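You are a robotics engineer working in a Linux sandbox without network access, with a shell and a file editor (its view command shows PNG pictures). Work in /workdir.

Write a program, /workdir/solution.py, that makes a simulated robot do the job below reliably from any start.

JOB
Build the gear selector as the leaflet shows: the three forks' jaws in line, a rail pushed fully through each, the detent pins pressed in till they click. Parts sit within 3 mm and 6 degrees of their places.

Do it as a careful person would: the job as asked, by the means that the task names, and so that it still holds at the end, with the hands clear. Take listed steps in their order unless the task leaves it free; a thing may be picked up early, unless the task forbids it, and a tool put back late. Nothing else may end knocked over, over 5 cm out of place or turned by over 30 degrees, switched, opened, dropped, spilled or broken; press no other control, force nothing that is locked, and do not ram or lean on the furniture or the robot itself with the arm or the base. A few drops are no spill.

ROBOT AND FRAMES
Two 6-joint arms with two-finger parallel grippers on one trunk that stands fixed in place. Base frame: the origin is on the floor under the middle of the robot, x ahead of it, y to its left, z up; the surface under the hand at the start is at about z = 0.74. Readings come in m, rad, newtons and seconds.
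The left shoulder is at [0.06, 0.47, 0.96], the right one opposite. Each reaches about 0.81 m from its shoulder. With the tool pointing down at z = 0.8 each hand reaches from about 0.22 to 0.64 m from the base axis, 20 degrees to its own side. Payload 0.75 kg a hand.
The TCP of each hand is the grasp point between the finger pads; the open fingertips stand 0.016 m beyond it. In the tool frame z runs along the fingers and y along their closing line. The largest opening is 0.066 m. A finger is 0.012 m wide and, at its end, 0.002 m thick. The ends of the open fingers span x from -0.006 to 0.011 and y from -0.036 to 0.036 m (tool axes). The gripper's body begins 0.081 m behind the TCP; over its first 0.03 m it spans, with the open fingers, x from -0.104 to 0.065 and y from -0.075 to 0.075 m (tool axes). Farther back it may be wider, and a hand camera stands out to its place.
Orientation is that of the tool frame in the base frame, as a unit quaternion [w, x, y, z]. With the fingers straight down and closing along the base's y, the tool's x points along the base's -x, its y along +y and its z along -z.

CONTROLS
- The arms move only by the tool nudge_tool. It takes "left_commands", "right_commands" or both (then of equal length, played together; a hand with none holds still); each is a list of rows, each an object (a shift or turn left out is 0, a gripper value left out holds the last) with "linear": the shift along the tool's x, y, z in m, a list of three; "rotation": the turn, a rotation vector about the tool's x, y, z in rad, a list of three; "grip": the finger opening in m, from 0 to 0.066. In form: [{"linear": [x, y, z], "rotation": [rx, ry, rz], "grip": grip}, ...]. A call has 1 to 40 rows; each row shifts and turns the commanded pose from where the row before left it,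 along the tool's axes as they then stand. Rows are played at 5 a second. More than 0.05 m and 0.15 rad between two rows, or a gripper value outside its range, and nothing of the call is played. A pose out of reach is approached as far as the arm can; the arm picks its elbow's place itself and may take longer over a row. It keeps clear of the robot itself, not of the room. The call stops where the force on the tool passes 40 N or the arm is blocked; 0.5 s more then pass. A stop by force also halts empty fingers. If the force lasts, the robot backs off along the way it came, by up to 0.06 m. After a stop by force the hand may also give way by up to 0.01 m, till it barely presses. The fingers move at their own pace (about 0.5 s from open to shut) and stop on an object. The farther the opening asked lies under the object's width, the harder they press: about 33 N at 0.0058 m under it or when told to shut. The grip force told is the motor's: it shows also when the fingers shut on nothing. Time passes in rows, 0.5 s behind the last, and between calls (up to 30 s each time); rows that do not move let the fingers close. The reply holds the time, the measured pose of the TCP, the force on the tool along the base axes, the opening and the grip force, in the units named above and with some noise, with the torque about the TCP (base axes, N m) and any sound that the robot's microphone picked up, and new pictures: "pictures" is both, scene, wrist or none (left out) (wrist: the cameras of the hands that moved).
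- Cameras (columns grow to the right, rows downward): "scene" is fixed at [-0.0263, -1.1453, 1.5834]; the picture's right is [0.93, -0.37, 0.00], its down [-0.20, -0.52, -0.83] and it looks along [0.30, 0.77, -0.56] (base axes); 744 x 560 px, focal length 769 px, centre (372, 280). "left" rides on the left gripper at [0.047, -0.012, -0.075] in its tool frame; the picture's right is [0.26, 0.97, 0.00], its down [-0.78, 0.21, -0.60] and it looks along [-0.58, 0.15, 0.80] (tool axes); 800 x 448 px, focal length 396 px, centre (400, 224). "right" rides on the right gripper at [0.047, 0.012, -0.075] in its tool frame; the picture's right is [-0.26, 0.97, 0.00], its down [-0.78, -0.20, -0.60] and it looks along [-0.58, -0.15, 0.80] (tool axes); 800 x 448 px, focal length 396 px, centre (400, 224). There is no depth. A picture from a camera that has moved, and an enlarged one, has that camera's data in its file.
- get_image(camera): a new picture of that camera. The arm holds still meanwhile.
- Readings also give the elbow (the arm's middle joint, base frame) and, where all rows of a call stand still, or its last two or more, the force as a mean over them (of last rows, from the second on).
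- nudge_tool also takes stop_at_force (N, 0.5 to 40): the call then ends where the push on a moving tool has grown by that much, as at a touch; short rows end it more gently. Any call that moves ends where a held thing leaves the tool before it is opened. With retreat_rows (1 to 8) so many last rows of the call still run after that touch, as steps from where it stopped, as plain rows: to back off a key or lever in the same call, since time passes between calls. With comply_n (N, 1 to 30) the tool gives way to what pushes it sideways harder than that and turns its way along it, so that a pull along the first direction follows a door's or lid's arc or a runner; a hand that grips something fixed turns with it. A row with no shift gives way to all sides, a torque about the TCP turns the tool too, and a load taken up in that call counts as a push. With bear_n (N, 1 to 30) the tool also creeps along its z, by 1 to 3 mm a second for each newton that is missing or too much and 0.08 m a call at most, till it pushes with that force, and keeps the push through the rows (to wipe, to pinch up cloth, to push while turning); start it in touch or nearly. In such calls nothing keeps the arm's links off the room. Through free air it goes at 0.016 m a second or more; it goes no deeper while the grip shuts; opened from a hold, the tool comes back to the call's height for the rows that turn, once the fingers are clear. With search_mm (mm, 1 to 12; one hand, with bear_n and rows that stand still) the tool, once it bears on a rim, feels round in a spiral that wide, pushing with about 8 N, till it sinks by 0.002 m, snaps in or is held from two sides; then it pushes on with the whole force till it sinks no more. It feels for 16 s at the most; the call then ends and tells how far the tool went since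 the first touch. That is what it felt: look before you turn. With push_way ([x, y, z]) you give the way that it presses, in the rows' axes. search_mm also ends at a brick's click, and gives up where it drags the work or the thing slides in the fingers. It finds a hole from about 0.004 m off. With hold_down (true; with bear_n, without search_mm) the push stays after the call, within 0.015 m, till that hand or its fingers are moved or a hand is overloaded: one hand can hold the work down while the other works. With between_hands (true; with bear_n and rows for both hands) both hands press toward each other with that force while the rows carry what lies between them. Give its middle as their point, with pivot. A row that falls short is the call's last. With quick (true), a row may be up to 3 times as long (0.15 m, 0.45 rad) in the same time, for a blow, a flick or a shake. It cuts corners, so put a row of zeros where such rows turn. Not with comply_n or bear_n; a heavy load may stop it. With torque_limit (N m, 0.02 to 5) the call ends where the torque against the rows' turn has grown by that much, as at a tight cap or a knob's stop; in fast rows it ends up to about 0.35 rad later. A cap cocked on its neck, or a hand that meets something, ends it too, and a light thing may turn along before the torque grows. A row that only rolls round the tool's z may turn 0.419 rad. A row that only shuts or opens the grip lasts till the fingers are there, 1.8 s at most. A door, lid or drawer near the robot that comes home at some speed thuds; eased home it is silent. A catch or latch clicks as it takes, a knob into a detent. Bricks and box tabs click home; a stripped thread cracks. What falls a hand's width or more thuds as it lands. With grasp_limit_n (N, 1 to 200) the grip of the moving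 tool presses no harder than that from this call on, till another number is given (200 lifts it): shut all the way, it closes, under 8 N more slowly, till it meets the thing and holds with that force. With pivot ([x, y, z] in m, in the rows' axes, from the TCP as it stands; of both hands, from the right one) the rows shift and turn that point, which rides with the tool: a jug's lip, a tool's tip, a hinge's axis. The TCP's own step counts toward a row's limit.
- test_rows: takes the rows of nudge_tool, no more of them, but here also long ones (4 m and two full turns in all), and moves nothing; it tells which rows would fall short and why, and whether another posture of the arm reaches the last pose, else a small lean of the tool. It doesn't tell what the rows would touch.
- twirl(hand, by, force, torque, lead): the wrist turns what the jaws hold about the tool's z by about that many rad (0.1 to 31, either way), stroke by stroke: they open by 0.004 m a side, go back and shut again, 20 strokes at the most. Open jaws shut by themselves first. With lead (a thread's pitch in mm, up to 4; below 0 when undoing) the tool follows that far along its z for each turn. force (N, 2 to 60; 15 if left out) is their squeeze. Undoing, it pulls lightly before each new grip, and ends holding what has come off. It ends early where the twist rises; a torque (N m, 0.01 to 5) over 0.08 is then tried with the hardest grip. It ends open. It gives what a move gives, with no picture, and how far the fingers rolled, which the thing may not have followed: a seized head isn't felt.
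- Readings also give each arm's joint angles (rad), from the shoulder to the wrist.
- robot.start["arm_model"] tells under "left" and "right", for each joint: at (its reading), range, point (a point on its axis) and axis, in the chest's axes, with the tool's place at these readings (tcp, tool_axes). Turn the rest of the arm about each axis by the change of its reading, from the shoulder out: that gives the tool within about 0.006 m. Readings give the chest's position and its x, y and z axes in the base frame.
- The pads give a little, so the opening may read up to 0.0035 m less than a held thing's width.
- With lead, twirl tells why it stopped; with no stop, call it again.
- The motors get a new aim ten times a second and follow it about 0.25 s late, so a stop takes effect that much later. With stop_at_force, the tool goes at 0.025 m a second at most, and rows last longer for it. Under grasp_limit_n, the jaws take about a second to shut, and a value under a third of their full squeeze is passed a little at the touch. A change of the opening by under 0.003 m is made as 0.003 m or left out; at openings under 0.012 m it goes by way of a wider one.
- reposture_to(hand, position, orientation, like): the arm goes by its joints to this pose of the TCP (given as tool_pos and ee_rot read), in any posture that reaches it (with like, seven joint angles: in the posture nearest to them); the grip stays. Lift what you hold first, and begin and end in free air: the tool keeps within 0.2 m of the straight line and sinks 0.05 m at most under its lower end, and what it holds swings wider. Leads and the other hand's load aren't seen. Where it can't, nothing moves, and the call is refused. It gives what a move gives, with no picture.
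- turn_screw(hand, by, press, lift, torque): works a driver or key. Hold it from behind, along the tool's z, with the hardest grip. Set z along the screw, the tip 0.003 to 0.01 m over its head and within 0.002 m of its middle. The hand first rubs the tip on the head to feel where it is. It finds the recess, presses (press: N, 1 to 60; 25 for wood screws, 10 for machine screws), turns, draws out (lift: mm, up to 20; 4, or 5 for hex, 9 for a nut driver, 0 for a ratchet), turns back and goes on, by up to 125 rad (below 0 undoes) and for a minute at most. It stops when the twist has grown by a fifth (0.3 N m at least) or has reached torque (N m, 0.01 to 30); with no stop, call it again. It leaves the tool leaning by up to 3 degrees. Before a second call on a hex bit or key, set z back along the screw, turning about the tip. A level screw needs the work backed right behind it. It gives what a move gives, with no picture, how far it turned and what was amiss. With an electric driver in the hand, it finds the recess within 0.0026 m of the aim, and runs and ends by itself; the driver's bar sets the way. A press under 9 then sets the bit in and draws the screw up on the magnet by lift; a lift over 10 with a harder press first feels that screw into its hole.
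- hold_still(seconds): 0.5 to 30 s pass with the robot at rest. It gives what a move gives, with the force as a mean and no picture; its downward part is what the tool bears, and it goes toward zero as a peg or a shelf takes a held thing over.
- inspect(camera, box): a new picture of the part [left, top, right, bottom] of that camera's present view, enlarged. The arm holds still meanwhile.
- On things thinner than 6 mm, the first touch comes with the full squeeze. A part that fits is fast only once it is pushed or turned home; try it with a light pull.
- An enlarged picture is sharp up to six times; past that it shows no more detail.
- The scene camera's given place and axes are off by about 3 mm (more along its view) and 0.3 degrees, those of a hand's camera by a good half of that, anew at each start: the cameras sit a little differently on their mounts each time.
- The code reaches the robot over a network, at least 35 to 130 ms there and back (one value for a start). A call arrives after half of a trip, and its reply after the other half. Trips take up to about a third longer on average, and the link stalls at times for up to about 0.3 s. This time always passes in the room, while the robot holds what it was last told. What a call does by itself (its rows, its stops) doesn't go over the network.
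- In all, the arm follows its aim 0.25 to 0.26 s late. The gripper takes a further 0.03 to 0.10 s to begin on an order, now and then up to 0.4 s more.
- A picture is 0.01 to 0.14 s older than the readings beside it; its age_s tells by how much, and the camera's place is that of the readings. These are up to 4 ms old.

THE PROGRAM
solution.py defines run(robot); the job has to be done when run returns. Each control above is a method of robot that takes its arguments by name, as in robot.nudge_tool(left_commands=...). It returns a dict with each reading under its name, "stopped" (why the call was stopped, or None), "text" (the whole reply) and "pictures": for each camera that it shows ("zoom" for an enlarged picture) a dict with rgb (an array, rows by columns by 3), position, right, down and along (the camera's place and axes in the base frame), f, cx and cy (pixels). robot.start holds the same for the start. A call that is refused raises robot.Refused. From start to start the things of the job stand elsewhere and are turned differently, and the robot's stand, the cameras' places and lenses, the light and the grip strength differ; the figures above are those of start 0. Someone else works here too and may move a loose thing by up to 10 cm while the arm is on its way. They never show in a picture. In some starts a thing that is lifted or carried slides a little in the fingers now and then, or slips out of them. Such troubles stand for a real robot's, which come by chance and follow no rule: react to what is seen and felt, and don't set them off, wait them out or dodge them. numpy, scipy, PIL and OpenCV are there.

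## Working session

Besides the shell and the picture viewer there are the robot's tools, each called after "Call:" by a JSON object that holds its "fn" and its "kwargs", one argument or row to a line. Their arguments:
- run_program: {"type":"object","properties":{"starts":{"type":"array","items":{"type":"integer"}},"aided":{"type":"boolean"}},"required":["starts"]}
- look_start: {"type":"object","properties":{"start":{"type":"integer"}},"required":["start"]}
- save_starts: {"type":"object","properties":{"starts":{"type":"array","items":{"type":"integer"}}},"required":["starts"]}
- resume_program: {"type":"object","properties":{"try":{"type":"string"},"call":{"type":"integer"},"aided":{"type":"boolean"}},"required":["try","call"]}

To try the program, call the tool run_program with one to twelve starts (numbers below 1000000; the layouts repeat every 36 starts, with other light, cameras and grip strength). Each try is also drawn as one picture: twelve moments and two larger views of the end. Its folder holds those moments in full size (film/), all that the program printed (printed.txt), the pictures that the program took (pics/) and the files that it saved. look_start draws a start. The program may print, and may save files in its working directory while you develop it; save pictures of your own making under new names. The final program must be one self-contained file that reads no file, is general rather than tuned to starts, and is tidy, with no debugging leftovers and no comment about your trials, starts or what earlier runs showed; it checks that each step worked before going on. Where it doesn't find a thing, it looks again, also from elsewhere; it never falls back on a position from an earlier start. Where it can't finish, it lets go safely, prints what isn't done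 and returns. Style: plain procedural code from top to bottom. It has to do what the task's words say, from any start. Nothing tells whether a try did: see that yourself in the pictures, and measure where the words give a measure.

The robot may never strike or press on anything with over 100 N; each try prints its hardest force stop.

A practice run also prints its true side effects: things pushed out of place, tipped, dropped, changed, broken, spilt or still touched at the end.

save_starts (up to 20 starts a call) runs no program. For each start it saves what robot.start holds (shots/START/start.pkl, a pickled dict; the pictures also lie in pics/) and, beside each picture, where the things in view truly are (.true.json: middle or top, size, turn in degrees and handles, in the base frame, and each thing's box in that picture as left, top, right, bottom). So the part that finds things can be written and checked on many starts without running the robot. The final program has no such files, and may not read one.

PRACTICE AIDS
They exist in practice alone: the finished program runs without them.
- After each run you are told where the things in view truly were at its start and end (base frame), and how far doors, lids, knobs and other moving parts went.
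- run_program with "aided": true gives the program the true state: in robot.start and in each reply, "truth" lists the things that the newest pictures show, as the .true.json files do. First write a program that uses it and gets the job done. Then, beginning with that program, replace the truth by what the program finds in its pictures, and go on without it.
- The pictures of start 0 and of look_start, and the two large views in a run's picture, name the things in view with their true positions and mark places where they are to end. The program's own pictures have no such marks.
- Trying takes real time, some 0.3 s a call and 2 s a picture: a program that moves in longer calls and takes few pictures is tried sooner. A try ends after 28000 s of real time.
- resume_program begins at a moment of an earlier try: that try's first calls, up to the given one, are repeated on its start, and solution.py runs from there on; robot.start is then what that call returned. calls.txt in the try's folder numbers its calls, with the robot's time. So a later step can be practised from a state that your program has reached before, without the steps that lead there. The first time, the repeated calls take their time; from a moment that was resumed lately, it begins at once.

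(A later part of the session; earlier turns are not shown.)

```bash
cd /workdir; cat src/50_paths.py src/60_find.py
```

```text
# ------------------------------------------------------------------------------------------------- paths

ROOM = np.concatenate([box(-500, 1500, -1500, 1500, 600, BENCH_HEIGHT), box(-500, 175, -700, 700, 600, 835),
                       box(900, 1100, -1500, 1500, 600, 2000)])
LEAFLET_GUESS = box(560, 900, -550, 550, BENCH_HEIGHT, BENCH_HEIGHT + 280)


def balls(boxes, margin):
    """Balls (x, y, z, radius) that fill boxes and reach a margin beyond them."""
    out = []
    for b in boxes:
        least = b[4].min()
        ranges = [np.linspace(least - half, half - least, int(np.ceil(half / least - 0.2))) for half in b[4]]
        out += [np.r_[b[3] + np.array(spot) @ b[:3], 1.15 * least + margin] for spot in product(*ranges)]
    return np.array(out)


HAND_BALLS = balls(HAND_BOXES, 5)
FOREARM_BALLS = balls(LINK_BOXES[2], 12)


def finger_balls(opening):
    """Points on the fingers' skin, each with the margin that it is to keep."""
    out = []
    for z in (16, 12, 8, 3, -3, -10, -18, -27, -36, -46, -58, -70):
        x0, x1, inner, outer = finger_section(z)
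        out += [(x, side * (opening / 2 + y), z, 1.0 + (16 - z) / 25)
                for x in np.linspace(x0, x1, 3 if z > -15 else 5) for y in (inner, outer) for side in (-1, 1)]
    return np.array(out)


def obstacles(hand, *ignored):
    """The boxes that a hand has to keep out of, the bench aside."""
    other = arm_boxes(OTHER[hand])
    other[:, 4] += 20
    own_base = carry_boxes(S.base @ pose(SHOULDER[hand]), LINK_BOXES[0])
    parts = [carry_boxes(part.T, MODELS[part.kind].boxes) for part in S.parts
             if not any(part is p for p in ignored + (S.arm[hand].held,))]
    return np.concatenate([FIXTURES.boxes, carry_boxes(S.base, ROOM[1:]), leaflet_boxes(), other, own_base] + parts)


def room_for(frames, spheres, boxes, most=30.0):
    """How far balls given in each of these frames keep from the boxes; counted up to the most only."""
    points = carry(frames, spheres[:, :3])
    reach = spheres[:, 3].max() + most
    low, high = points.min(1) - reach, points.max(1) + reach
    extent = (abs(boxes[:, :3]) * boxes[:, 4, :, None]).sum(1)
    near = ((boxes[:, 3] + extent > low[:, None]) & (boxes[:, 3] - extent < high[:, None])).all(2)
    return np.array([min(most, (box_distance(p, boxes[n]) - spheres[:, 3]).min()) if n.any() else most
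                     for p, n in zip(points, near)])


def clearance(hand, Q, opening, boxes, load=None):
    """The least spare room of the arm, and of the balls of its load, over some postures; below 0 is unsafe."""
    Q = np.atleast_2d(Q)
    if not in_range(hand, Q).all():
        return -100.0
    _, upper, fore, _, tool = (S.base @ T for T in links(hand, Q))
    front = HAND_BALLS[HAND_BALLS[:, 2] > -130]
    checks = [(tool, HAND_BALLS, boxes), (tool, finger_balls(opening), boxes), (fore, FOREARM_BALLS, boxes)]
    if load is not None:
        checks += [(tool, load, boxes), (inv(upper) @ tool, load, LINK_BOXES[1]), (inv(fore) @ tool, load, LINK_BOXES[2])]
    least = 30.0
    for frames, spheres, others in checks:
        least = min(least, room_for(frames, spheres, others).min())
        if least < 0:
            return least
    for link, own in ((upper, LINK_BOXES[1]), (fore, LINK_BOXES[2])):
        if room_for(inv(link) @ tool, front, own).min() < 0:
            return -1.0
    return least


def load_balls(kind, grasp):
    """The balls, in the tool frame, of a part that the tool holds at this pose in the part's frame."""
    return balls(carry_boxes(inv(grasp), MODELS[kind].boxes), 0)


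def lowest(hand, Q, load):
    """The height over the bench of the lowest point of the hand and its load."""
    spheres = np.concatenate([HAND_BALLS, [(3, 0, 16, 7)]] + ([] if load is None else [load]))
    return (carry(tool_pose(hand, np.atleast_2d(Q)), spheres[:, :3])[..., 2] - spheres[:, 3]).min(1)


def headroom():
    """How high the hands keep on their way: over any fork while one isn't known."""
    return 135.0 if missing("cranked fork", "straight fork") else 55.0


def find_route(hand, goal, opening):
    """Postures from the present one to the goal between which straight joint moves are free."""
    start, held = posture(hand), S.arm[hand].held
    boxes, load = obstacles(hand), None if held is None else load_balls(held.kind, held.grasp)
    ends = [(tool_pose(hand, q)[:3, 3], clearance(hand, q, opening, boxes, load), lowest(hand, q, load)) for q in (start, goal)]
    nodes, random = [start, goal], np.random.default_rng(0)
    for q, rise in product((start, goal, (start + goal) / 2), (50, 110, 190)):
        nodes += [posture_for(hand, shift(z=rise) @ tool_pose(hand, q)), posture_for(hand, tool_pose(hand, q) @ shift(z=-rise)),
                  q - np.array([0, rise / 450, 0, 0, 0, 0])]
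    nodes.append(READY * (JOINT_SIGN[hand][0], 1, 1, 1, 1, 1))
    verdicts = {}

    def free(i, j):
        if (i, j) not in verdicts:
            Q = joint_steps(hand, [nodes[i], nodes[j]], 14.0)
            places = tool_pose(hand, Q)[:, :3, 3]
            wanted, height = np.full(len(Q), 18.0), np.full(len(Q), headroom())
            for place, room, low in ends:
                wanted = np.minimum(wanted, room - 2 + 0.2 * np.maximum(norm(places - place, axis=1) - 10, 0))
                height = np.minimum(height, low - 3 + 0.3 * norm(places - place, axis=1))
            order = np.argsort(abs(np.arange(len(Q)) - len(Q) / 2))
            verdicts[i, j] = ((lowest(hand, Q, load) >= height).all()
                              and all(clearance(hand, Q[k], opening, boxes, load) >= wanted[k] for k in order))
        return verdicts[i, j]

    for _ in range(4):
        nodes = nodes[:2] + [q for q in nodes[2:] if clearance(hand, q, opening, boxes, load) > 12]
        verdicts.clear()
        queue, reached = [(0.0, 0.0, [0])], set()
        while queue:
            _, cost, route = heapq.heappop(queue)
            if route[-1] in reached or (len(route) > 1 and not free(route[-2], route[-1])):
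                continue
            if route[-1] == 1:
                return [nodes[k] for k in route]
            reached.add(route[-1])
            for k in set(range(len(nodes))) - reached:
                further = cost + joint_distance(nodes[route[-1]], nodes[k]) + 0.1
                heapq.heappush(queue, (further + joint_distance(nodes[k], goal), further, route + [k]))
        nodes += [start + random.random() * (goal - start) + random.normal((0, -0.3, 0, 0, 0, 0), 0.35) for _ in range(20)]
    raise Trouble(f"no free way for the {hand} arm")


READY = np.array([0.2, -0.4, 1.9, 0, 1.3, 0])


def joint_distance(a, b):
    return norm((a - b) * (1.5, 1.5, 1.2, 0.6, 0.6, 0.4), axis=-1)


def travel(hand, goal, grip=None):
    """Goes to a true posture through free air."""
    arm = S.arm[hand]
    if not arm.synced:
        reposture(hand, arm.reading)
    route = find_route(hand, goal, max(arm.opening, grip or 0))
    arm.trim = np.eye(4)
    follow(hand, joint_steps(hand, route), grip)
    if abs(posture(hand) - goal).max() > 0.06:
        reposture(hand, goal - S.errors[JOINT_ERRORS[hand]])


def park(hand):
    goal = S.arm[hand].parked + S.errors[JOINT_ERRORS[hand]]
    if joint_distance(posture(hand), goal) > 0.3:
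        travel(hand, goal)


def park_both():
    """Parks the arms in whichever order their ways are free."""
    with suppress(Trouble):
        park("left")
    park("right")
    park("left")


def blocked_for(hand, points):
    """Which points, given in the frame of a hand's camera, are out of its picture or behind its open fingers."""
    picture = S.robot.start["pictures"][hand]
    grid = np.stack(np.meshgrid(np.arange(-1, 1.01, 0.04), np.arange(-0.6, 0.61, 0.04), [1.0], indexing="ij"), -1)[:, :, 0]
    fingers = finger_boxes(FULLY_OPEN)
    fingers[:, 4] += 4
    blocked = hidden(carry(S.mount[hand], 200 * grid.reshape(-1, 3)), S.mount[hand][:3, 3], fingers).reshape(grid.shape[:2])
    blocked |= (abs(grid[..., :2]) * picture["f"] > np.array([picture["cx"], picture["cy"]]) - 25).any(-1)
    cells = np.clip((points[..., :2] / np.maximum(points[..., 2:], 1) - grid[0, 0, :2]) / 0.04 + 0.5, 0, np.array(blocked.shape) - 1).astype(int)
    return blocked[cells[..., 0], cells[..., 1]]


def find_viewpoint(hand, points, distance, wish, shun, keep_off, but):
    """A posture in which the hand's camera sees the points, from near the wished side and across the shunned line."""
    slants, bearings = np.array([(0, 0)] + list(product(np.arange(18, 73, 18) * DEG, np.arange(16) * 22.5 * DEG))).T
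    rays = pose(points.mean(0)) @ turn(2, bearings) @ turn(1, np.pi + slants) @ shift(z=-distance)
    screens = np.concatenate([arm_boxes(OTHER[hand]), all_screens(but)])
    unseen = np.array([hidden(points + 3 * unit(eye - points), eye, screens) for eye in rays[:, :3, 3]])
    aims = np.concatenate([turn(2, np.arange(18) * 20 * DEG) @ turn(0, tilt * DEG) for tilt in (-9, -19)])
    cameras = rays[:, None] @ aims
    unseen = (unseen[:, None] | blocked_for(hand, carry(inv(cameras), points))).mean(-1)
    Q = posture_for(hand, cameras @ inv(S.mount[hand]))
    costs = (3 * norm(rays[:, :3, 2] + unit(wish), axis=1) * norm(wish) + 4 * (rays[:, :3, 2] @ shun) ** 2)[:, None] + 8 * unseen
    costs += joint_distance(Q, READY * (0, 1, 1, 1, 1, 1) + Q * (1, 0, 0, 0, 0, 0)) + 0.3 * joint_distance(Q, posture(hand))
    useful = in_range(hand, Q) & (unseen < 0.75)
    boxes = np.concatenate([obstacles(hand), *keep_off])
    for q in Q[useful][np.argsort(costs[useful])]:
        if lowest(hand, q, None) > headroom() and clearance(hand, q, FULLY_OPEN, boxes) > 20:
            return q
    return None


def look_at(hand, points, distance, wish=NOTHING, shun=NOTHING, keep_off=(), but=None):
    """Brings the empty hand's camera to bear on some points, and tells whether it could."""
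    for farther in (1, 1.35):
        goal = find_viewpoint(hand, np.atleast_2d(points).astype(float), farther * distance, np.asarray(wish, float), shun, keep_off, but)
        if goal is not None:
            travel(hand, goal, FULLY_OPEN)
            return True
    return False


# ------------------------------------------------------------------------------------- finding the parts

WANTED = {"cranked fork": 2, "straight fork": 1, "rail": 3, "pin": 3}
BENCH_AREA = np.array([(205, -660), (790, 660)])
GOOD_FIT = 0.35
THINNING = {"cranked fork": 3, "straight fork": 3, "rail": 3, "pin": 1}
APART = {"cranked fork": 15 * DEG, "straight fork": 15 * DEG, "rail": 3 * DEG, "pin": 40 * DEG}


def on_bench(points):
    flat = carry(inv(S.base), points)[..., :2]
    return ((flat > BENCH_AREA[0]) & (flat < BENCH_AREA[1])).all(-1)


def rays_down_to(view, pixels, height):
    """Where the rays through pixels come down to a height; far away for those that never do."""
    rays = pixel_rays(view, pixels)
    return view.T[:3, 3] + rays * ((height - view.T[2, 3]) / np.minimum(rays[..., 2], -0.05))[..., None]


def colour_maps(view):
    """Which pixels show the bench and what is on it, and which of those are yellow or black."""
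    if view.maps is None:
        grid = np.stack(np.meshgrid(*(np.arange(3, size, 6) for size in view.size)), -1)
        ground = rays_down_to(view, grid, 0).reshape(-1, 3)

        def covered(boxes):
            cells = hidden(ground + Z, view.T[:3, 3], boxes).reshape(grid.shape[:2]).astype(np.uint8)
            return cv2.resize(cv2.dilate(cells, np.ones((3, 3))), tuple(view.size), interpolation=cv2.INTER_NEAREST) > 0

        free, plate = ~covered(view.arms), covered(FIXTURES.boxes[:1])
        rgb = cv2.GaussianBlur(view.rgb, (0, 0), 1.0) / S.white.get(view.camera, np.ones(3)) + 3
        red, green, blue = rgb.transpose(2, 0, 1)
        bench = free & (green > 1.1 * red) & (green > 0.95 * blue)
        level = np.median(rgb[bench].mean(1)) if bench.any() else 100
        yellow = (np.minimum(red, green) - blue > 0.16 * (red + blue)) & (red > 0.97 * green) & (red > 0.45 * level)
        black = (rgb.mean(2) < 0.75 * level) & (green < 1.14 * red + 2) & ~yellow
        black = cv2.morphologyEx(black.astype(np.uint8), cv2.MORPH_CLOSE, np.ones((4, 4))) > 0
        view.maps = Record(free=free, yellow=yellow & free, black=black & free, plate=plate)
    return view.maps


def balance_white(views):
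    """Takes each camera's colour cast from the grey metal of the housing."""
    spots = np.array([(x, y, z) for x in range(-50, 51, 5) for y, z in ((-95, 54.8), (88, 60.1), (-80, FLOOR), (0, FLOOR), (45, FLOOR))])
    colours = {}
    for view in views:
        pixels, depths = project(view, spots)
        seen = in_picture(view, pixels, depths) & ~hidden(spots, view.T[:3, 3], view.arms)
        colours.setdefault(view.camera, []).extend(view.rgb[tuple(pixels[seen, ::-1].astype(int).T)] + 1.0)
    S.white = {camera: 3 * np.median(found / np.sum(found, 1, keepdims=True), 0) for camera, found in colours.items() if len(found) > 20}


def find_spots(views, colour, size):
    """Places in space at which the views agree on a patch of this colour and about this size, best first."""
    lines, screens = [], all_screens()
    for view in views:
        maps = colour_maps(view)
        mask = getattr(maps, colour) & ~(maps.plate & (colour == "black"))
        _, _, stats, middles = cv2.connectedComponentsWithStats(cv2.morphologyEx(mask.astype(np.uint8), cv2.MORPH_OPEN, np.ones((2, 2))))
        for area, middle in zip(stats[1:, 4], middles[1:] + 0.5):
            line = rays_down_to(view, middle, np.arange(3.0, 130.0, 2.0))
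            share = area / (size * view.f / project(view, line)[1]) ** 2
            line = line[on_bench(line) & (share > 0.15) & (share < 3.5)]
            line = line[~hidden(line, view.T[:3, 3], screens)]
            if len(line):
                lines.append(line)
    if not lines:
        return []
    points = np.concatenate(lines)
    votes = -0.004 * abs(points[:, 2] - 9)
    for view in views:
        maps = colour_maps(view)
        pixels, depths = project(view, points)
        seen = in_picture(view, pixels, depths)
        seen[seen] = ~hidden(points[seen], view.T[:3, 3], screens)
        at = tuple(pixels[seen, ::-1].astype(int).T)
        inside = cv2.distanceTransform(getattr(maps, colour).astype(np.uint8), cv2.DIST_L2, 3)[at] * depths[seen] / view.f
        votes[seen] += maps.free[at] * np.where(inside > 0, 0.5 + np.minimum(1.2 * inside / size, 0.5), -0.7)
    ends = np.cumsum([len(line) for line in lines])
    best = [end - len(line) + votes[end - len(line):end].argmax() for line, end in zip(lines, ends)]
    spots = []
    for k in sorted(best, key=lambda k: -votes[k]):
        if (votes[k] > 0.5 and all(norm(points[k] - spot) > 10 for spot in spots) and box_distance(points[k], screens) > 2.5
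                and box_distance(points[k], leaflet_boxes()) > 15):
            spots.append(points[k])
    return spots


def leaflet_boxes():
    return carry_boxes(S.base, LEAFLET_GUESS) if S.leaflet is None else carry_boxes(S.leaflet, LEAFLET.boxes)


def all_screens(but=None):
    leaflet = [] if S.leaflet is None else [leaflet_boxes()]
    return np.concatenate([FIXTURES.screens, part_screens(but)] + leaflet)


def guesses_for_forks(first, second):
    for kind, crank in (("cranked fork", 38), ("straight fork", 0)):
        for a, b in ((first, second), (second, first))[:1 + bool(crank)]:
            upright = along_z((a + b) / 2, b - a, np.cross(b - a, Z)) @ turn(1, -90 * DEG)
            for roll in np.arange(0, 360, 10) * DEG:
                yield kind, upright @ turn(0, roll) @ shift(-crank, 0, -101)


def guesses_for_pin(spot):
    ways = [(np.cos(a), np.sin(a), rise) for a in np.arange(0, 360, 15) * DEG for rise in (0, -0.3)] + [Z, -Z]
    return [("pin", along_z(spot, way, np.cross(Z, way) + 1e-6 * Y) @ shift(z=-10)) for way in ways]


def guesses_for_rail(spot):
    for a, height in product(np.arange(0, 360, 1.5) * DEG, (6, 20)):
        way = np.array([np.cos(a), np.sin(a), (height - spot[2]) / 210])
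        yield "rail", along_z(spot, way, np.cross(Z, way)) @ shift(z=-KNOB_LENGTH / 2)


def gap_under(kind, T, but=None):
    """How far a part at T is from touching anything; below 0 if it would be inside something."""
    others = [carry_boxes(part.T, MODELS[part.kind].screens) for part in S.parts if part is not but]
    return box_distance(carry(T, MODELS[kind].edges[::3, 0]), np.concatenate([FIXTURES.boxes, carry_boxes(S.base, ROOM[:1])] + others)).min()


def fit_part(kind, T, views, belief, but=None, reaches=(4, 2.5, 1.5, 1.0, 0.8)):
    if MODELS[kind].round:
        belief = belief + np.diag([0, 0, 0, 0, 0, 1e8])
    return fit(MODELS[kind], T, views, belief, all_screens(but), reaches, slack=0.35)


NUDGES = np.array(list(product(np.arange(-4, 5, 2), np.arange(-4, 5, 2), (-2.5, 0, 2.5))))


def rough_fit(kind, T, views):
    """How well a guess agrees with the views after the best small shift, and the guess so shifted."""
    sparse = Record(edges=MODELS[kind].edges[::THINNING[kind]])
    score, total = 0, 20 / THINNING[kind]
    for view in views:
        shown = shown_edges(sparse, T, view)
        moved = project(view, T[:3, 3] + NUDGES)[0] - project(view, T[:3, 3])[0]
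        score = score + agreement(view, shown.pixels + moved[:, None], shown.normals) @ shown.weight
        total += shown.weight.sum()
    return score.max() / total, kind, pose(NUDGES[score.argmax()]) @ T


def best_guess(guesses, spot, views):
    """Fits the few guesses that agree best with the sharpest views of a spot, and gives the best fit."""
    def sharpness(view):
        pixel, depth = project(view, spot)
        seen = in_picture(view, pixel, depth) and not hidden(spot[None], view.T[:3, 3], np.concatenate([view.arms, screens]))[0]
        return view.f / depth if seen else 0

    screens = all_screens()
    sharp = [view for view in sorted(views, key=sharpness, reverse=True)[:6] if sharpness(view) > 0]
    scored = [rough_fit(kind, T, sharp[:4]) for kind, T in guesses if sharp and carry(T, MODELS[kind].edges[::20, 0])[:, 2].min() > -9]
    fits, tried = [], []
    for score, kind, T in sorted(scored, key=lambda entry: -entry[0]):
        if len(tried) == 5 or score < 0.1 or any(kind == other and norm(to_twist(inv(U) @ T)[3:]) < APART[kind] for other, U in tried):
            continue
        tried.append((kind, T))
        result = fit_part(kind, T, sharp, believe(3, 3, 3, 8, 8, 8), reaches=(3.5, 2.5, 1.5, 1.0, 0.8))
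        if result.count > 25 and abs(gap_under(kind, result.T)) < 3.5:
            fits.append(Record(kind=kind, T=result.T, quality=result.quality, done=False, exact=False, plain=0, clicked=False))
    return max(fits, key=lambda part: part.quality, default=None)


def middle_of(part):
    return carry(part.T, MODELS[part.kind].middle)


def missing(*kinds):
    return sum(WANTED[kind] - sum(part.kind == kind for part in S.parts) for kind in kinds or WANTED)


def detect_parts(views):
    """Adds the parts that the views show and that aren't known yet."""
    def unexplained(spot):
        return all(box_distance(spot, carry_boxes(part.T, MODELS[part.kind].boxes)) > 4 for part in S.parts)

    def take(candidates):
        for part, spot in sorted((c for c in candidates if c[0] is not None), key=lambda c: -c[0].quality):
            if part.quality > GOOD_FIT and missing(part.kind) and unexplained(spot) and unexplained(middle_of(part)):
                S.parts.append(part)

    if missing("cranked fork", "straight fork", "pin"):
        yellow = [spot for spot in find_spots(views, "yellow", 16) if unexplained(spot)][:16]
        if missing("cranked fork", "straight fork"):
            take([(best_guess(guesses_for_forks(a, b), (a + b) / 2, views), a) for k, a in enumerate(yellow)
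                  for b in yellow[:k] if abs(norm(a - b) - 67) < 6])
        if missing("pin"):
            take([(best_guess(guesses_for_pin(spot), spot, views), spot) for spot in yellow if unexplained(spot) and spot[2] < 80])
    if missing("rail"):
        black = [spot for spot in find_spots(views, "black", 21) if unexplained(spot) and spot[2] < 80][:10]
        take([(best_guess(guesses_for_rail(spot), spot, views), spot) for spot in black])


def find_leaflet(views):
    """The pose of the standing leaflet, or None."""
    shifts = np.array([(x, y, 0) for x in np.arange(480, 790, 4.0) for y in np.arange(-450, 451, 4.0)]) @ S.base[:3, :3].T
    best = (0, None)
    for yaw in np.arange(-24, 25, 2) * DEG:
        T, score = S.base @ shift(z=BENCH_HEIGHT) @ turn(2, yaw), 0
        for view, edge in product(views[:1], LEAFLET.edges[::6]):
            points = carry(T, edge[0]) + shifts
            pixels = project(view, points)[0]
            normals = unit(project(view, points + T[:3, :3] @ edge[1])[0] - pixels)[:, ::-1] * (1, -1)
            score = score + agreement(view, pixels, normals)
        if score.max() > best[0]:
            best = (score.max(), pose(shifts[score.argmax()]) @ T)
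    result = fit(LEAFLET, best[1], views, believe(20, 20, 0.3, 0.05, 0.05, 5), FIXTURES.screens, (10, 7, 5, 3))
    return result.T if result.quality > GOOD_FIT else None


def times_seen(points, views):
    """In how many views each point shows sharply enough for a part to be found there."""
    counts = np.zeros(len(points))
    for view in views:
        pixels, depths = project(view, points)
        counts += (in_picture(view, pixels, depths) & (view.f / np.maximum(depths, 1) > 0.75)
                   & ~hidden(points, view.T[:3, 3], np.concatenate([view.arms, all_screens()])))
    return counts


def scene_tiles():
    """Enlarged scene pictures that together show the bench."""
    view = picture_from("scene")
    corners = project(view, carry(S.base, np.array([(x, y, BENCH_HEIGHT + z) for x in (230, 720) for y in (-500, 500) for z in (0, 110)])))[0]
    low, high = np.maximum(corners.min(0), 0), np.minimum(corners.max(0), view.size)
    return [enlarge(view, [*(low + (high - low) * start), *(low + (high - low) * (np.array(start) + 0.55))])
            for start in product((0, 0.45), repeat=2)]


def look_where_unseen(views, tried):
    """A hand's view of the stretch of bench that the views have shown least, if any is left."""
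    points = carry(S.base, np.array([(x, y, BENCH_HEIGHT + 10) for x in range(240, 721, 30) for y in range(-540, 541, 30)], float))
    if S.leaflet is not None:
        points = points[box_distance(points, carry_boxes(S.leaflet, LEAFLET.boxes)) > 10]
    lack = np.maximum(3 - times_seen(points, views), 0) ** 2
    while True:
        worth = np.exp(-(norm(points[:, None] - points, axis=2) / 110) ** 2) @ lack
        for target in tried:
            worth *= 1 - np.exp(-(norm(points - target, axis=1) / 70) ** 2)
        if worth.max() < 3:
            return []
        target = points[worth.argmax()]
        tried.append(target)
        hand = nearer_hand(target)
        park(OTHER[hand])
        if look_at(hand, target, 340, Z + 0.4 * np.array([np.cos(2.4 * len(tried)), np.sin(2.4 * len(tried)), 0])):
            return [picture_from(hand)]


def nearer_hand(point):
    return min(HANDS, key=lambda hand: norm(carry(S.base, SHOULDER[hand]) - point))
```

```bash
cd /workdir; cat src/70_plan.py src/80_steps.py
```

```text
# ---------------------------------------------------------------------------------------------- planning
# A grasp is the tool's pose in a part's frame. A station is a pose at which a part is taken or let go,
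# with the way along which it arrives there and the length of that straight run.

HOVER, LIFT = 60.0, 40.0


def make_grasps(kind):
    """The ways to hold a part. Short is how far before its home a part so held has to be let go."""
    grasps = []

    def add(contact, approach, closing, pad, width, cost, short=0.0):
        for side in (1, -1):
            T = along_z(contact, approach, side * closing) @ shift(-3, 0, -pad)
            hand = np.concatenate([HAND_BOXES, finger_boxes(width + 3.5)])
            if box_distance(carry(inv(T), MODELS[kind].edges[:, 0]), hand).min() > 0:
                grasps.append(Record(T=T, width=width, cost=cost, short=short))

    def add_round(z, tilt, depth, width, cost, short):
        across, along = np.cos(tilt * DEG), np.sin(tilt * DEG)
        pad = 16 - (4 if abs(tilt) > 50 else max(3.0, (depth - 6.5 * abs(along)) / across))
        add(z * Z, (across, 0, along), Y, pad, width, cost, short)

    if kind == "pin":
        for tilt in (-60, -45, -30, -15, 0, 15, 25, 35, 45, 60, 75, 90):
            add_round(HEAD_LENGTH / 2, tilt, 7.2, 18, 0, 5.0)
    elif kind == "rail":
        for tilt in (-30, -15, 0, 15, 30, 45):
            add_round(10, tilt, 7.0, 18, 3.0, 0.0)
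            for z, cost in ((48, 0.8), (70, 0), (95, 0.8), (125, 2.0), (160, 3.0)):
                add_round(z, tilt, 5.5, 12, cost, z - 3.0)
    else:
        stem = shift(0.5, 0, 32) @ turn(1, 30 * DEG) if kind == "cranked fork" else shift(z=32)
        for tilt in np.arange(-120, 121, 15) * DEG:
            add(carry(stem, 19 * Z), (-np.sin(tilt), 0, -np.cos(tilt)), Y, 7, 10, 0)
        for tilt, x in product(np.arange(-45, 46, 15) * DEG, (4.5,) if kind == "cranked fork" else (33.5,)):
            add((x, 0, 102), (0, np.sin(tilt), -np.cos(tilt)), X, 7, 10.6, 0.5)
            add((x, 0, 102), (np.sin(tilt), 0, -np.cos(tilt)), Y, 7, 12, 0.5 + x / 15)
        for tilt, side in product(np.arange(45, 136, 15) * DEG, (1, -1)):
            approach = np.array([0, side * np.sin(tilt), -np.cos(tilt)])
            add(carry(stem, 13 * Z), stem[:3, :3] @ approach, stem[:3, 0], 10, 22, 1.5)
            add(19 * Z, approach, X, 10, 32, 1.5)
    return grasps


GRASPS = {kind: make_grasps(kind) for kind in MODELS}


def like_poses(kind, T):
    """The poses in which a part looks the same as at T."""
    if MODELS[kind].round:
        return along_z(T[:3, 3], T[:3, 2], np.cross(Z, T[:3, 2]) + 1e-6 * Y) @ turn(2, np.arange(24) * 15 * DEG)
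    return T @ turn(2, np.array([0, np.pi] if kind == "straight fork" else [0]))


def resting(kind, T):
    return Record(kind=kind, T=T, way=-Z, run=LIFT, home=False)


def strain(hand, paths):
    """A cost for each path of tool poses; it grows near the joints' limits and is infinite beyond them."""
    readings = posture_for(hand, paths) - S.errors[JOINT_ERRORS[hand]]
    spare = np.minimum(readings - JOINT_LOW, JOINT_HIGH - readings).min(-2)
    possible = (spare.min(-1) > 0.04) & (abs(np.diff(readings, axis=-2)).max((-1, -2)) < 0.6) & (paths[..., 0, 2, 2] < -0.12)
    return np.where(possible, 8 * (np.maximum(0.45 - spare, 0) ** 2).sum(-1) + 1 + paths[..., 0, 2, 2], np.inf)


def crowding(hand, path, opening, boxes, load=None):
    """A cost for the tightness of a path of tool poses; infinite if it would touch something."""
    Q = posture_for(hand, path)
    if clearance(hand, Q[:1], opening, boxes) < 0 or clearance(hand, Q, opening, carry_boxes(S.base, ROOM[:1])) < -1:
        return np.inf
    room = clearance(hand, Q, opening, boxes, load)
    return np.inf if room < 0 else 6 * np.exp(-room / 2.5)


def backing(tools, distance=HOVER):
    """For each tool pose, the path straight back from it."""
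    return tools[..., None, :, :] @ np.array([shift(z=-d) for d in distance * np.array([0, 0.15, 0.35, 0.65, 1])])


def best_hold(hand, grasp, station, part, spares):
    """The best way for a hand with this grasp to serve a station, or None. Spares are openings beyond the width."""
    short = grasp.short if station.home else 0
    if station.home and short > 100:
        return None
    poses = pose(-short * station.way) @ like_poses(station.kind, station.T)
    tools = poses @ grasp.T
    steps = np.linspace(0, station.run - short, 4 + int(station.run / 40))
    loaded, empty = np.array([pose(-s * station.way) for s in steps]) @ tools[:, None], backing(tools)
    costs = (strain(hand, loaded) + strain(hand, empty)) / 2
    best = None
    for k in np.argsort(costs):
        if costs[k] >= (np.inf if best is None else best.cost - 0.3):
            break
        boxes, load = obstacles(hand, part), load_balls(station.kind, grasp.T)
        around = np.concatenate([boxes, carry_boxes(poses[k], MODELS[station.kind].boxes)])
        cost = costs[k] + crowding(hand, loaded[k], grasp.width, boxes)
        if cost < np.inf and load_is_free(loaded[k], load, boxes, part):
            tightness, spare = min((crowding(hand, empty[k], grasp.width + spare, around), spare) for spare in spares)
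            if cost + tightness < (np.inf if best is None else best.cost):
                best = Record(hand=hand, grasp=grasp, T=poses[k], opening=grasp.width + spare, cost=cost + tightness)
    return best


def load_is_free(path, load, boxes, part):
    """Whether a load ends this path in the open, and meets no loose part after its first stretch."""
    loose = [carry_boxes(p.T, MODELS[p.kind].boxes) for p in S.parts if p is not part and not p.done]
    return room_for(path[-1:], load, boxes).min() > 2 and (not loose or room_for(path[1:], load, np.concatenate(loose)).min() > -2)


TAKING, LEAVING = (18, 9), (10, 6)


def holds_at(station, part, spares, only=None):
    """For each hand and grasp that can serve a station, its best hold."""
    keys = only if only is not None else product(HANDS, range(len(GRASPS[station.kind])))
    found = {(hand, k): best_hold(hand, GRASPS[station.kind][k], station, part, spares) for hand, k in keys}
    return {key: hold for key, hold in found.items() if hold is not None}


def join(takes, leaves, station, part):
    """The cheapest move of a part to a station that uses one grasp from start to end, or None."""
    moves = [Record(part=part, take=takes[key], leave=leaves[key], station=station,
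                    cost=takes[key].cost + leaves[key].cost + takes[key].grasp.cost) for key in takes if key in leaves]
    return min(moves, key=lambda move: move.cost, default=None)


def bench_stations(part, count):
    """Free places on the bench for a part, the roomiest first."""
    kind = part.kind
    if MODELS[kind].round:
        attitudes = [along_z(9 * Z, (1, 0, -0.0145 * (kind == "rail")), Y)]
    else:
        attitudes = [np.eye(4)]
        if part.T[2, 2] < 0.9 and S.arm["left"].held is S.arm["right"].held is None:
            attitudes.append(shift(z=-carry(part.T, MODELS[kind].edges[:, 0])[:, 2].min()) @ part.T)
    boxes = np.concatenate([obstacles("left", part), obstacles("right", part)])
    scored, random = [], np.random.default_rng(len(S.fixes))
    for _ in range(3000):
        T = attitudes[random.integers(len(attitudes))]
        spot = carry(S.base, np.array([random.uniform(270, 600), random.uniform(-430, 430), BENCH_HEIGHT])) * (1, 1, 0)
        T = pose(spot) @ turn(2, random.uniform(0, 2 * np.pi)) @ pose(-carry(T, MODELS[kind].middle) * (1, 1, 0)) @ T
        room = box_distance(carry(T, MODELS[kind].boxes[:, 3]), boxes).min()
        room = min(room, box_distance(carry(T, MODELS[kind].edges[::40, 0]), boxes).min())
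        if room > 22 and on_bench(carry(T, MODELS[kind].edges[::40, 0]) - 35 * S.base[:3, 0]).all():
            scored.append((norm(spot) / 12 - min(room, 55), T))
    return [resting(kind, T) for _, T in sorted(scored, key=lambda entry: entry[0])[:count]]


def plan_relay(part, takes, leaves, wanted=3):
    """A move to a place on the bench from which the part can be taken with one of the grasps that suit its home."""
    def handiest(holds):
        return [key for hand in HANDS for key in sorted((key for key in holds if key[0] == hand),
                                                        key=lambda key: holds[key].cost + holds[key].grasp.cost)[:6]]

    moves = []
    for station in bench_stations(part, 250):
        first = join(takes, holds_at(station, part, LEAVING[:1], handiest(takes)), station, part)
        second = first and join(holds_at(station, part, TAKING[:1], handiest(leaves)), leaves, station, part)
        if second:
            first.cost += second.cost
            moves.append(first)
        if len(moves) >= wanted:
            break
    return min(moves, key=lambda move: move.cost, default=None)


def plan_move(place):
    """The next move that brings a loose part towards a place: straight there, or by way of the bench."""
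    parts = [part for part in S.parts if part.kind == place.kind and not part.done]
    takes = [holds_at(resting(part.kind, part.T), part, TAKING) for part in parts]
    leaves = holds_at(place, None, LEAVING)
    moves = [join(holds, leaves, place, part) for part, holds in zip(parts, takes)]
    if not any(moves) and leaves:
        moves = [plan_relay(part, holds, leaves) for part, holds in zip(parts, takes) if holds]
    if not any(moves):
        raise Trouble(f"no way to bring a {place.kind} to its place")
    return min(filter(None, moves), key=lambda move: move.cost)


def make_places():
    """The parts' homes in the leaflet's order."""
    forks = [Record(kind=kind, T=shift(lane, row, FLOOR) @ turn(2, yaw), way=-Z, run=32.0) for kind, lane, row, yaw
             in zip(("cranked fork", "straight fork", "cranked fork"), LANES, POCKET_ROWS, (0, 0, np.pi))]
    rails = [Record(kind="rail", T=along_z((lane, WALL_FACE - KNOB_LENGTH, BORE_HEIGHT), Y, -X), way=Y, run=225.0) for lane in LANES[::-1]]
    pins = [Record(kind="pin", T=along_z((lane, PIN_ROW, BRIDGE_TOP + HEAD_LENGTH), -Z, Y), way=-Z, run=38.0) for lane in LANES[::-1]]
    for place in forks + rails + pins:
        place.home = True
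    return forks + rails + pins


# -------------------------------------------------------------------------------------------- close looks

LEAST_FIT = 0.22


def offset(A, B):
    """How far apart two poses are, in mm and in degrees."""
    twist = to_twist(inv(A) @ B)
    return norm(twist[:3]), norm(twist[3:]) / DEG


def forget(part):
    S.parts = [p for p in S.parts if p is not part]
    S.last_seen = middle_of(part)


def doubt_about(part, information):
    """The largest error at either end of a part that some information leaves, and its direction."""
    model, covariance = MODELS[part.kind], inv(information + believe(3, 3, 3, 4, 4, 4))
    slopes = [np.c_[np.eye(3), np.cross(point, np.eye(3))] for point in (model.key, 2 * model.middle - model.key)]
    doubts, ways = max((np.linalg.eigh(J @ covariance @ J.T) for J in slopes), key=lambda pair: pair[0][-1])
    return np.sqrt(doubts[-1]), part.T[:3, :3] @ ways[:, -1]


def look_close(hand, part, shun, keep_off=()):
    """An empty hand's enlarged views of a part, from across the shunned line."""
    edges = MODELS[part.kind].edges
    points = carry(part.T, edges[np.linspace(0, len(edges) - 1, 14).astype(int), 0])
    distance = 170 + np.ptp(points, axis=0).max() / 2
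    return close_views(hand, part) if look_at(hand, points, distance, shun=shun, keep_off=keep_off, but=part) else []


def refit(part, views, newest, belief):
    """Fits a resting part anew; forgets it if the views, or so many of the newest, don't show it there."""
    starts = [part.T] + [part.T @ shift(z=20) @ turn(1, np.pi)] * (part.kind == "pin" and not part.exact)
    result = max((fit_part(part.kind, T, views, belief, part) for T in starts), key=lambda r: r.quality)
    found, sought = result.found[len(views) - newest:].sum(), result.sought[len(views) - newest:].sum()
    if (result.count > 12 and result.quality < LEAST_FIT) or (sought > 12 and found < LEAST_FIT * sought):
        forget(part)
        raise Trouble(f"the {part.kind} isn't where it was")
    part.T = result.T
    return result


def examine(part):
    """Finds exactly how a resting part lies, with the scene camera and as many looks by hand as that takes."""
    part.exact, part.plain = False, 0
    park_both()
    views, shun = close_views("scene", part), unit(middle_of(part) - S.scene.T[:3, 3])
    hand = nearer_hand(middle_of(part))
    for _ in range(3):
        fresh = look_close(hand, part, shun)
        if not fresh:
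            park(hand)
            hand = OTHER[hand]
            continue
        views += fresh
        doubt, shun = doubt_about(part, refit(part, views, len(fresh), believe(3, 3, 3, 4, 4, 4)).information)
        if doubt < 0.4:
            break
    part.exact = True


def measure_held(hand, hold):
    """Finds how the held part sits in the fingers, with as many views as that takes."""
    part = S.arm[hand].held
    keep_off = [arm_boxes(hand, q) for q in posture_for(hand, backing(hold.T @ part.grasp))[::2]]
    into_tool = adjoint(inv(part.grasp))
    belief = into_tool.T @ believe(4, 0.8, 4, 1.5, 8, 1.5) @ into_tool
    views = close_views(hand, part) + close_views("scene", part)
    for looks in range(4):
        tool = tool_pose(hand)
        for view in views:
            view.T = tool @ inv(tool_pose(hand, view.readings[hand] + S.errors[JOINT_ERRORS[hand]])) @ view.T
            view.readings[hand] = S.arm[hand].reading
        result = fit_part(part.kind, part.T, views, belief, part)
        if looks and result.quality < GOOD_FIT:
            slid = [tool @ shift(3 + x, 0, 9 + z) @ turn(1, a * DEG) @ shift(-3, 0, -9) @ inv(part.grasp)
                    for x, z, a in product((-8, 0, 8), (-8, 0, 8), range(-40, 41, 4))]
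            best = sorted((rough_fit(part.kind, T, views) for T in slid), key=lambda entry: -entry[0])[:4]
            result = max([result] + [fit_part(part.kind, T, views, belief, part) for _, _, T in best], key=lambda r: r.quality)
        if result.quality > GOOD_FIT or (looks == 3 and result.quality > LEAST_FIT):
            part.T, part.grasp = result.T, inv(result.T) @ tool
        doubt, shun = doubt_about(part, belief + result.information)
        if looks == 3 or (looks and result.quality > GOOD_FIT and doubt < 0.35):
            break
        views += look_close(OTHER[hand], part, shun, keep_off)
    if result.quality < LEAST_FIT:
        raise Trouble(f"can't see how the {part.kind} sits in the fingers")


# ------------------------------------------------------------------------------------------------- steps

SEATED = {"cranked fork": 2.5, "straight fork": 2.5, "rail": 1.5, "pin": 1.2}
ENTRY = {"cranked fork": 8.0, "straight fork": 8.0, "rail": RAIL_LENGTH - KNOB_LENGTH, "pin": PIN_LENGTH - HEAD_LENGTH}


def withdraw(hand):
    """Takes a hand out of a tight spot, the way it came in."""
    arm = S.arm[hand]
    if arm.way_out is not None:
        way_out, arm.way_out = arm.way_out, None
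        go_straight(hand, way_out, 6.0)


def take_hold(part, hold):
    """Brings the open fingers round a part, with a last look on the way, and shuts them on it."""
    hand, arm, grasp = hold.hand, S.arm[hold.hand], hold.grasp.T
    park(OTHER[hand])
    part.T, part.plain = hold.T, 0
    travel(hand, posture_for(hand, part.T @ grasp @ shift(z=-HOVER)), hold.opening)
    views = close_views(hand, part)
    refit(part, views, len(views), believe(1.2, 1.2, 1.2, 1.5, 1.5, 1.5))
    part.exact, end = False, part.T @ grasp
    distance, angle = offset(hold.T @ grasp, end)
    if distance > 3.5 or angle > 6:
        raise Trouble(f"the {part.kind} lies otherwise than planned")
    arm.way_out = end @ shift(z=-HOVER)
    go_straight(hand, end @ shift(z=-36))
    if creep(hand, end, end[:3, 2], 8 * Z, 4.0, 7.0) > 2.5:
        raise Trouble(f"something is in the way to the {part.kind}")
    if not -4.5 < set_grip(hand, 0) - hold.grasp.width < 1.5:
        set_grip(hand, hold.opening)
        raise Trouble(f"the fingers didn't close well on the {part.kind}")
    part.grasp, arm.held = grasp, part


def check_hold(hand):
    arm = S.arm[hand]
    if arm.held is not None and arm.opening < 2:
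        part, arm.held = arm.held, None
        forget(part)
        raise Trouble(f"the {part.kind} has slipped out of the fingers")


def let_go(hand, opening):
    arm = S.arm[hand]
    relax(hand)
    set_grip(hand, opening)
    arm.held, arm.way_out = None, tool_pose(hand) @ shift(z=-HOVER)
    withdraw(hand)


def feed_in(hand, hold, station, start):
    """Moves the held part along its station's way, from so far before its end. Gives the distance left."""
    part, way = S.arm[hand].held, station.way
    short = hold.grasp.short if station.home else 0
    end, key = hold.T @ part.grasp, carry(inv(part.grasp), MODELS[part.kind].key)
    entry = ENTRY[part.kind] - short if station.home else 0
    for out in (start, start - 6):
        go_straight(hand, pose(-out * way) @ end)
    if start > entry + 9:
        creep(hand, pose(-(entry + 2.5) * way) @ end, way, key, 3.0 if station.home else 5.0, 9.0)
    step, lead = 2.0, 5.0
    if part.kind == "rail" and station.home:
        step, lead, key = 5.0, 9.0, carry(inv(part.grasp), (short + KNOB_LENGTH + 15) * Z)
    left = creep(hand, end, way, key, step, lead, 0 if short else 3.0, 0.8)
    if left > SEATED[part.kind] and station.home:
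        stir(hand, way, key)
        left = creep(hand, end, way, key, step, lead / 2, 0 if short else 3.0, 0.8)
    check_hold(hand)
    return left


def set_down(hold, station):
    """Carries the held part to a station, feeds it in and lets it go."""
    hand, arm = hold.hand, S.arm[hold.hand]
    part, start = arm.held, station.run - (hold.grasp.short if station.home else 0)
    travel(hand, posture_for(hand, pose(-start * station.way) @ hold.T @ part.grasp))
    for _ in range(4):
        arm.way_out = pose(-start * station.way) @ hold.T @ part.grasp
        check_hold(hand)
        measure_held(hand, hold)
        distance, angle = offset(hold.grasp.T, part.grasp)
        if distance > 3.5 or angle > 7:
            withdraw(hand)
            hold = best_hold(hand, grasp_now(part, hold.grasp), station, part, LEAVING)
            if hold is None:
                raise Trouble(f"the {part.kind} has slid too far in the fingers")
            return set_down(hold, station)
        out = (hold.T[:3, 3] - part.T[:3, 3]) @ station.way
        left = feed_in(hand, hold, station, start if out > start - 10 else out)
        if left < (2.5 if station.home else 6):
            let_go(hand, hold.opening)
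            return examine(part)
        go_straight(hand, pose(-(min(left + 26, start) - left) * station.way) @ tool_pose(hand), 6.0)
    raise Trouble(f"the {part.kind} doesn't go in")


def grasp_now(part, planned):
    """The grasp that a held part has come to be held in."""
    slid = part.grasp[2, 3] - planned.T[2, 3]
    return Record(T=part.grasp, width=planned.width, cost=0, short=planned.short + slid * (part.kind == "rail" and planned.short > 0))


def make_move(move):
    hand = move.take.hand
    take_hold(move.part, move.take)
    S.arm[hand].way_out, S.arm[hand].planned_grasp = shift(z=LIFT) @ tool_pose(hand), move.take.grasp
    withdraw(hand)
    check_hold(hand)
    set_down(move.leave, move.station)


def push_rail(part, place):
    """Takes a rail that is partly in by its knob and pushes it on till the knob meets the wall."""
    knob = [(hand, k) for hand in HANDS for k, grasp in enumerate(GRASPS["rail"]) if grasp.short == 0]
    hold = min(holds_at(place, part, LEAVING, knob).values(), key=lambda hold: hold.cost, default=None)
    if hold is None:
        raise Trouble("no way to take a rail by its knob")
    hand = hold.hand
    take_hold(part, Record(hand=hand, grasp=hold.grasp, opening=hold.grasp.width + TAKING[0],
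                           T=along_z(part.T[:3, 3], part.T[:3, 2], hold.T[:3, 1])))
    try:
        for _ in range(4):
            measure_held(hand, hold)
            left = feed_in(hand, hold, place, (place.T[:3, 3] - part.T[:3, 3]) @ Y)
            if left < SEATED["rail"]:
                break
            go_straight(hand, shift(y=-22) @ tool_pose(hand), 6.0)
    finally:
        let_go(hand, hold.opening)
    examine(part)


def press_pin(part, place):
    """Presses a pin that stands in its hole with the shut fingertips till it clicks."""
    leans = [(0, 0)] + list(product((10 * DEG, 20 * DEG), np.arange(8) * 45 * DEG))
    tools = np.array([pose(place.T[:3, 3]) @ turn(2, bearing) @ turn(1, np.pi + lean) @ turn(2, roll) @ shift(-3, 0, -16)
                      for (lean, bearing), roll in product(leans, np.arange(12) * 30 * DEG)])
    paths = np.array([shift(z=rise) for rise in (0, 10, 25, 45)]) @ tools[:, None]
    options = sorted((cost + 20 * (1 + path[0, 2, 2]), hand, k) for hand in HANDS
                     for k, (cost, path) in enumerate(zip(strain(hand, paths), paths)) if cost < np.inf)
    cost, hand, k = min(((cost + crowding(hand, paths[k], 0, obstacles(hand, part)), hand, k) for cost, hand, k in options[:60]),
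                        default=(np.inf, None, None))
    if cost == np.inf:
        raise Trouble("no way to press a pin")
    arm, top = S.arm[hand], part.T[2, 3] - place.T[2, 3]
    travel(hand, posture_for(hand, paths[k, -1]), 0)
    picture_from(hand)
    arm.way_out = paths[k, -1]
    go_straight(hand, shift(z=top + 24) @ tools[k])
    creep(hand, shift(z=top) @ tools[k], -Z, 16 * Z, 3.0, 5.0, top + 2)
    arm.synced = False
    reply = note(S.robot.nudge_tool(**{hand + "_commands": [{}] * 15}, bear_n=28, push_way=list(-tools[k, 2, :3])))
    note(S.robot.nudge_tool(**{hand + "_commands": [{"linear": list(0.012 * tools[k, 2, :3])}] * 5}))
    withdraw(hand)
    part.T = place.T if part.clicked or "click" in reply["text"] else part.T
    examine(part)
```

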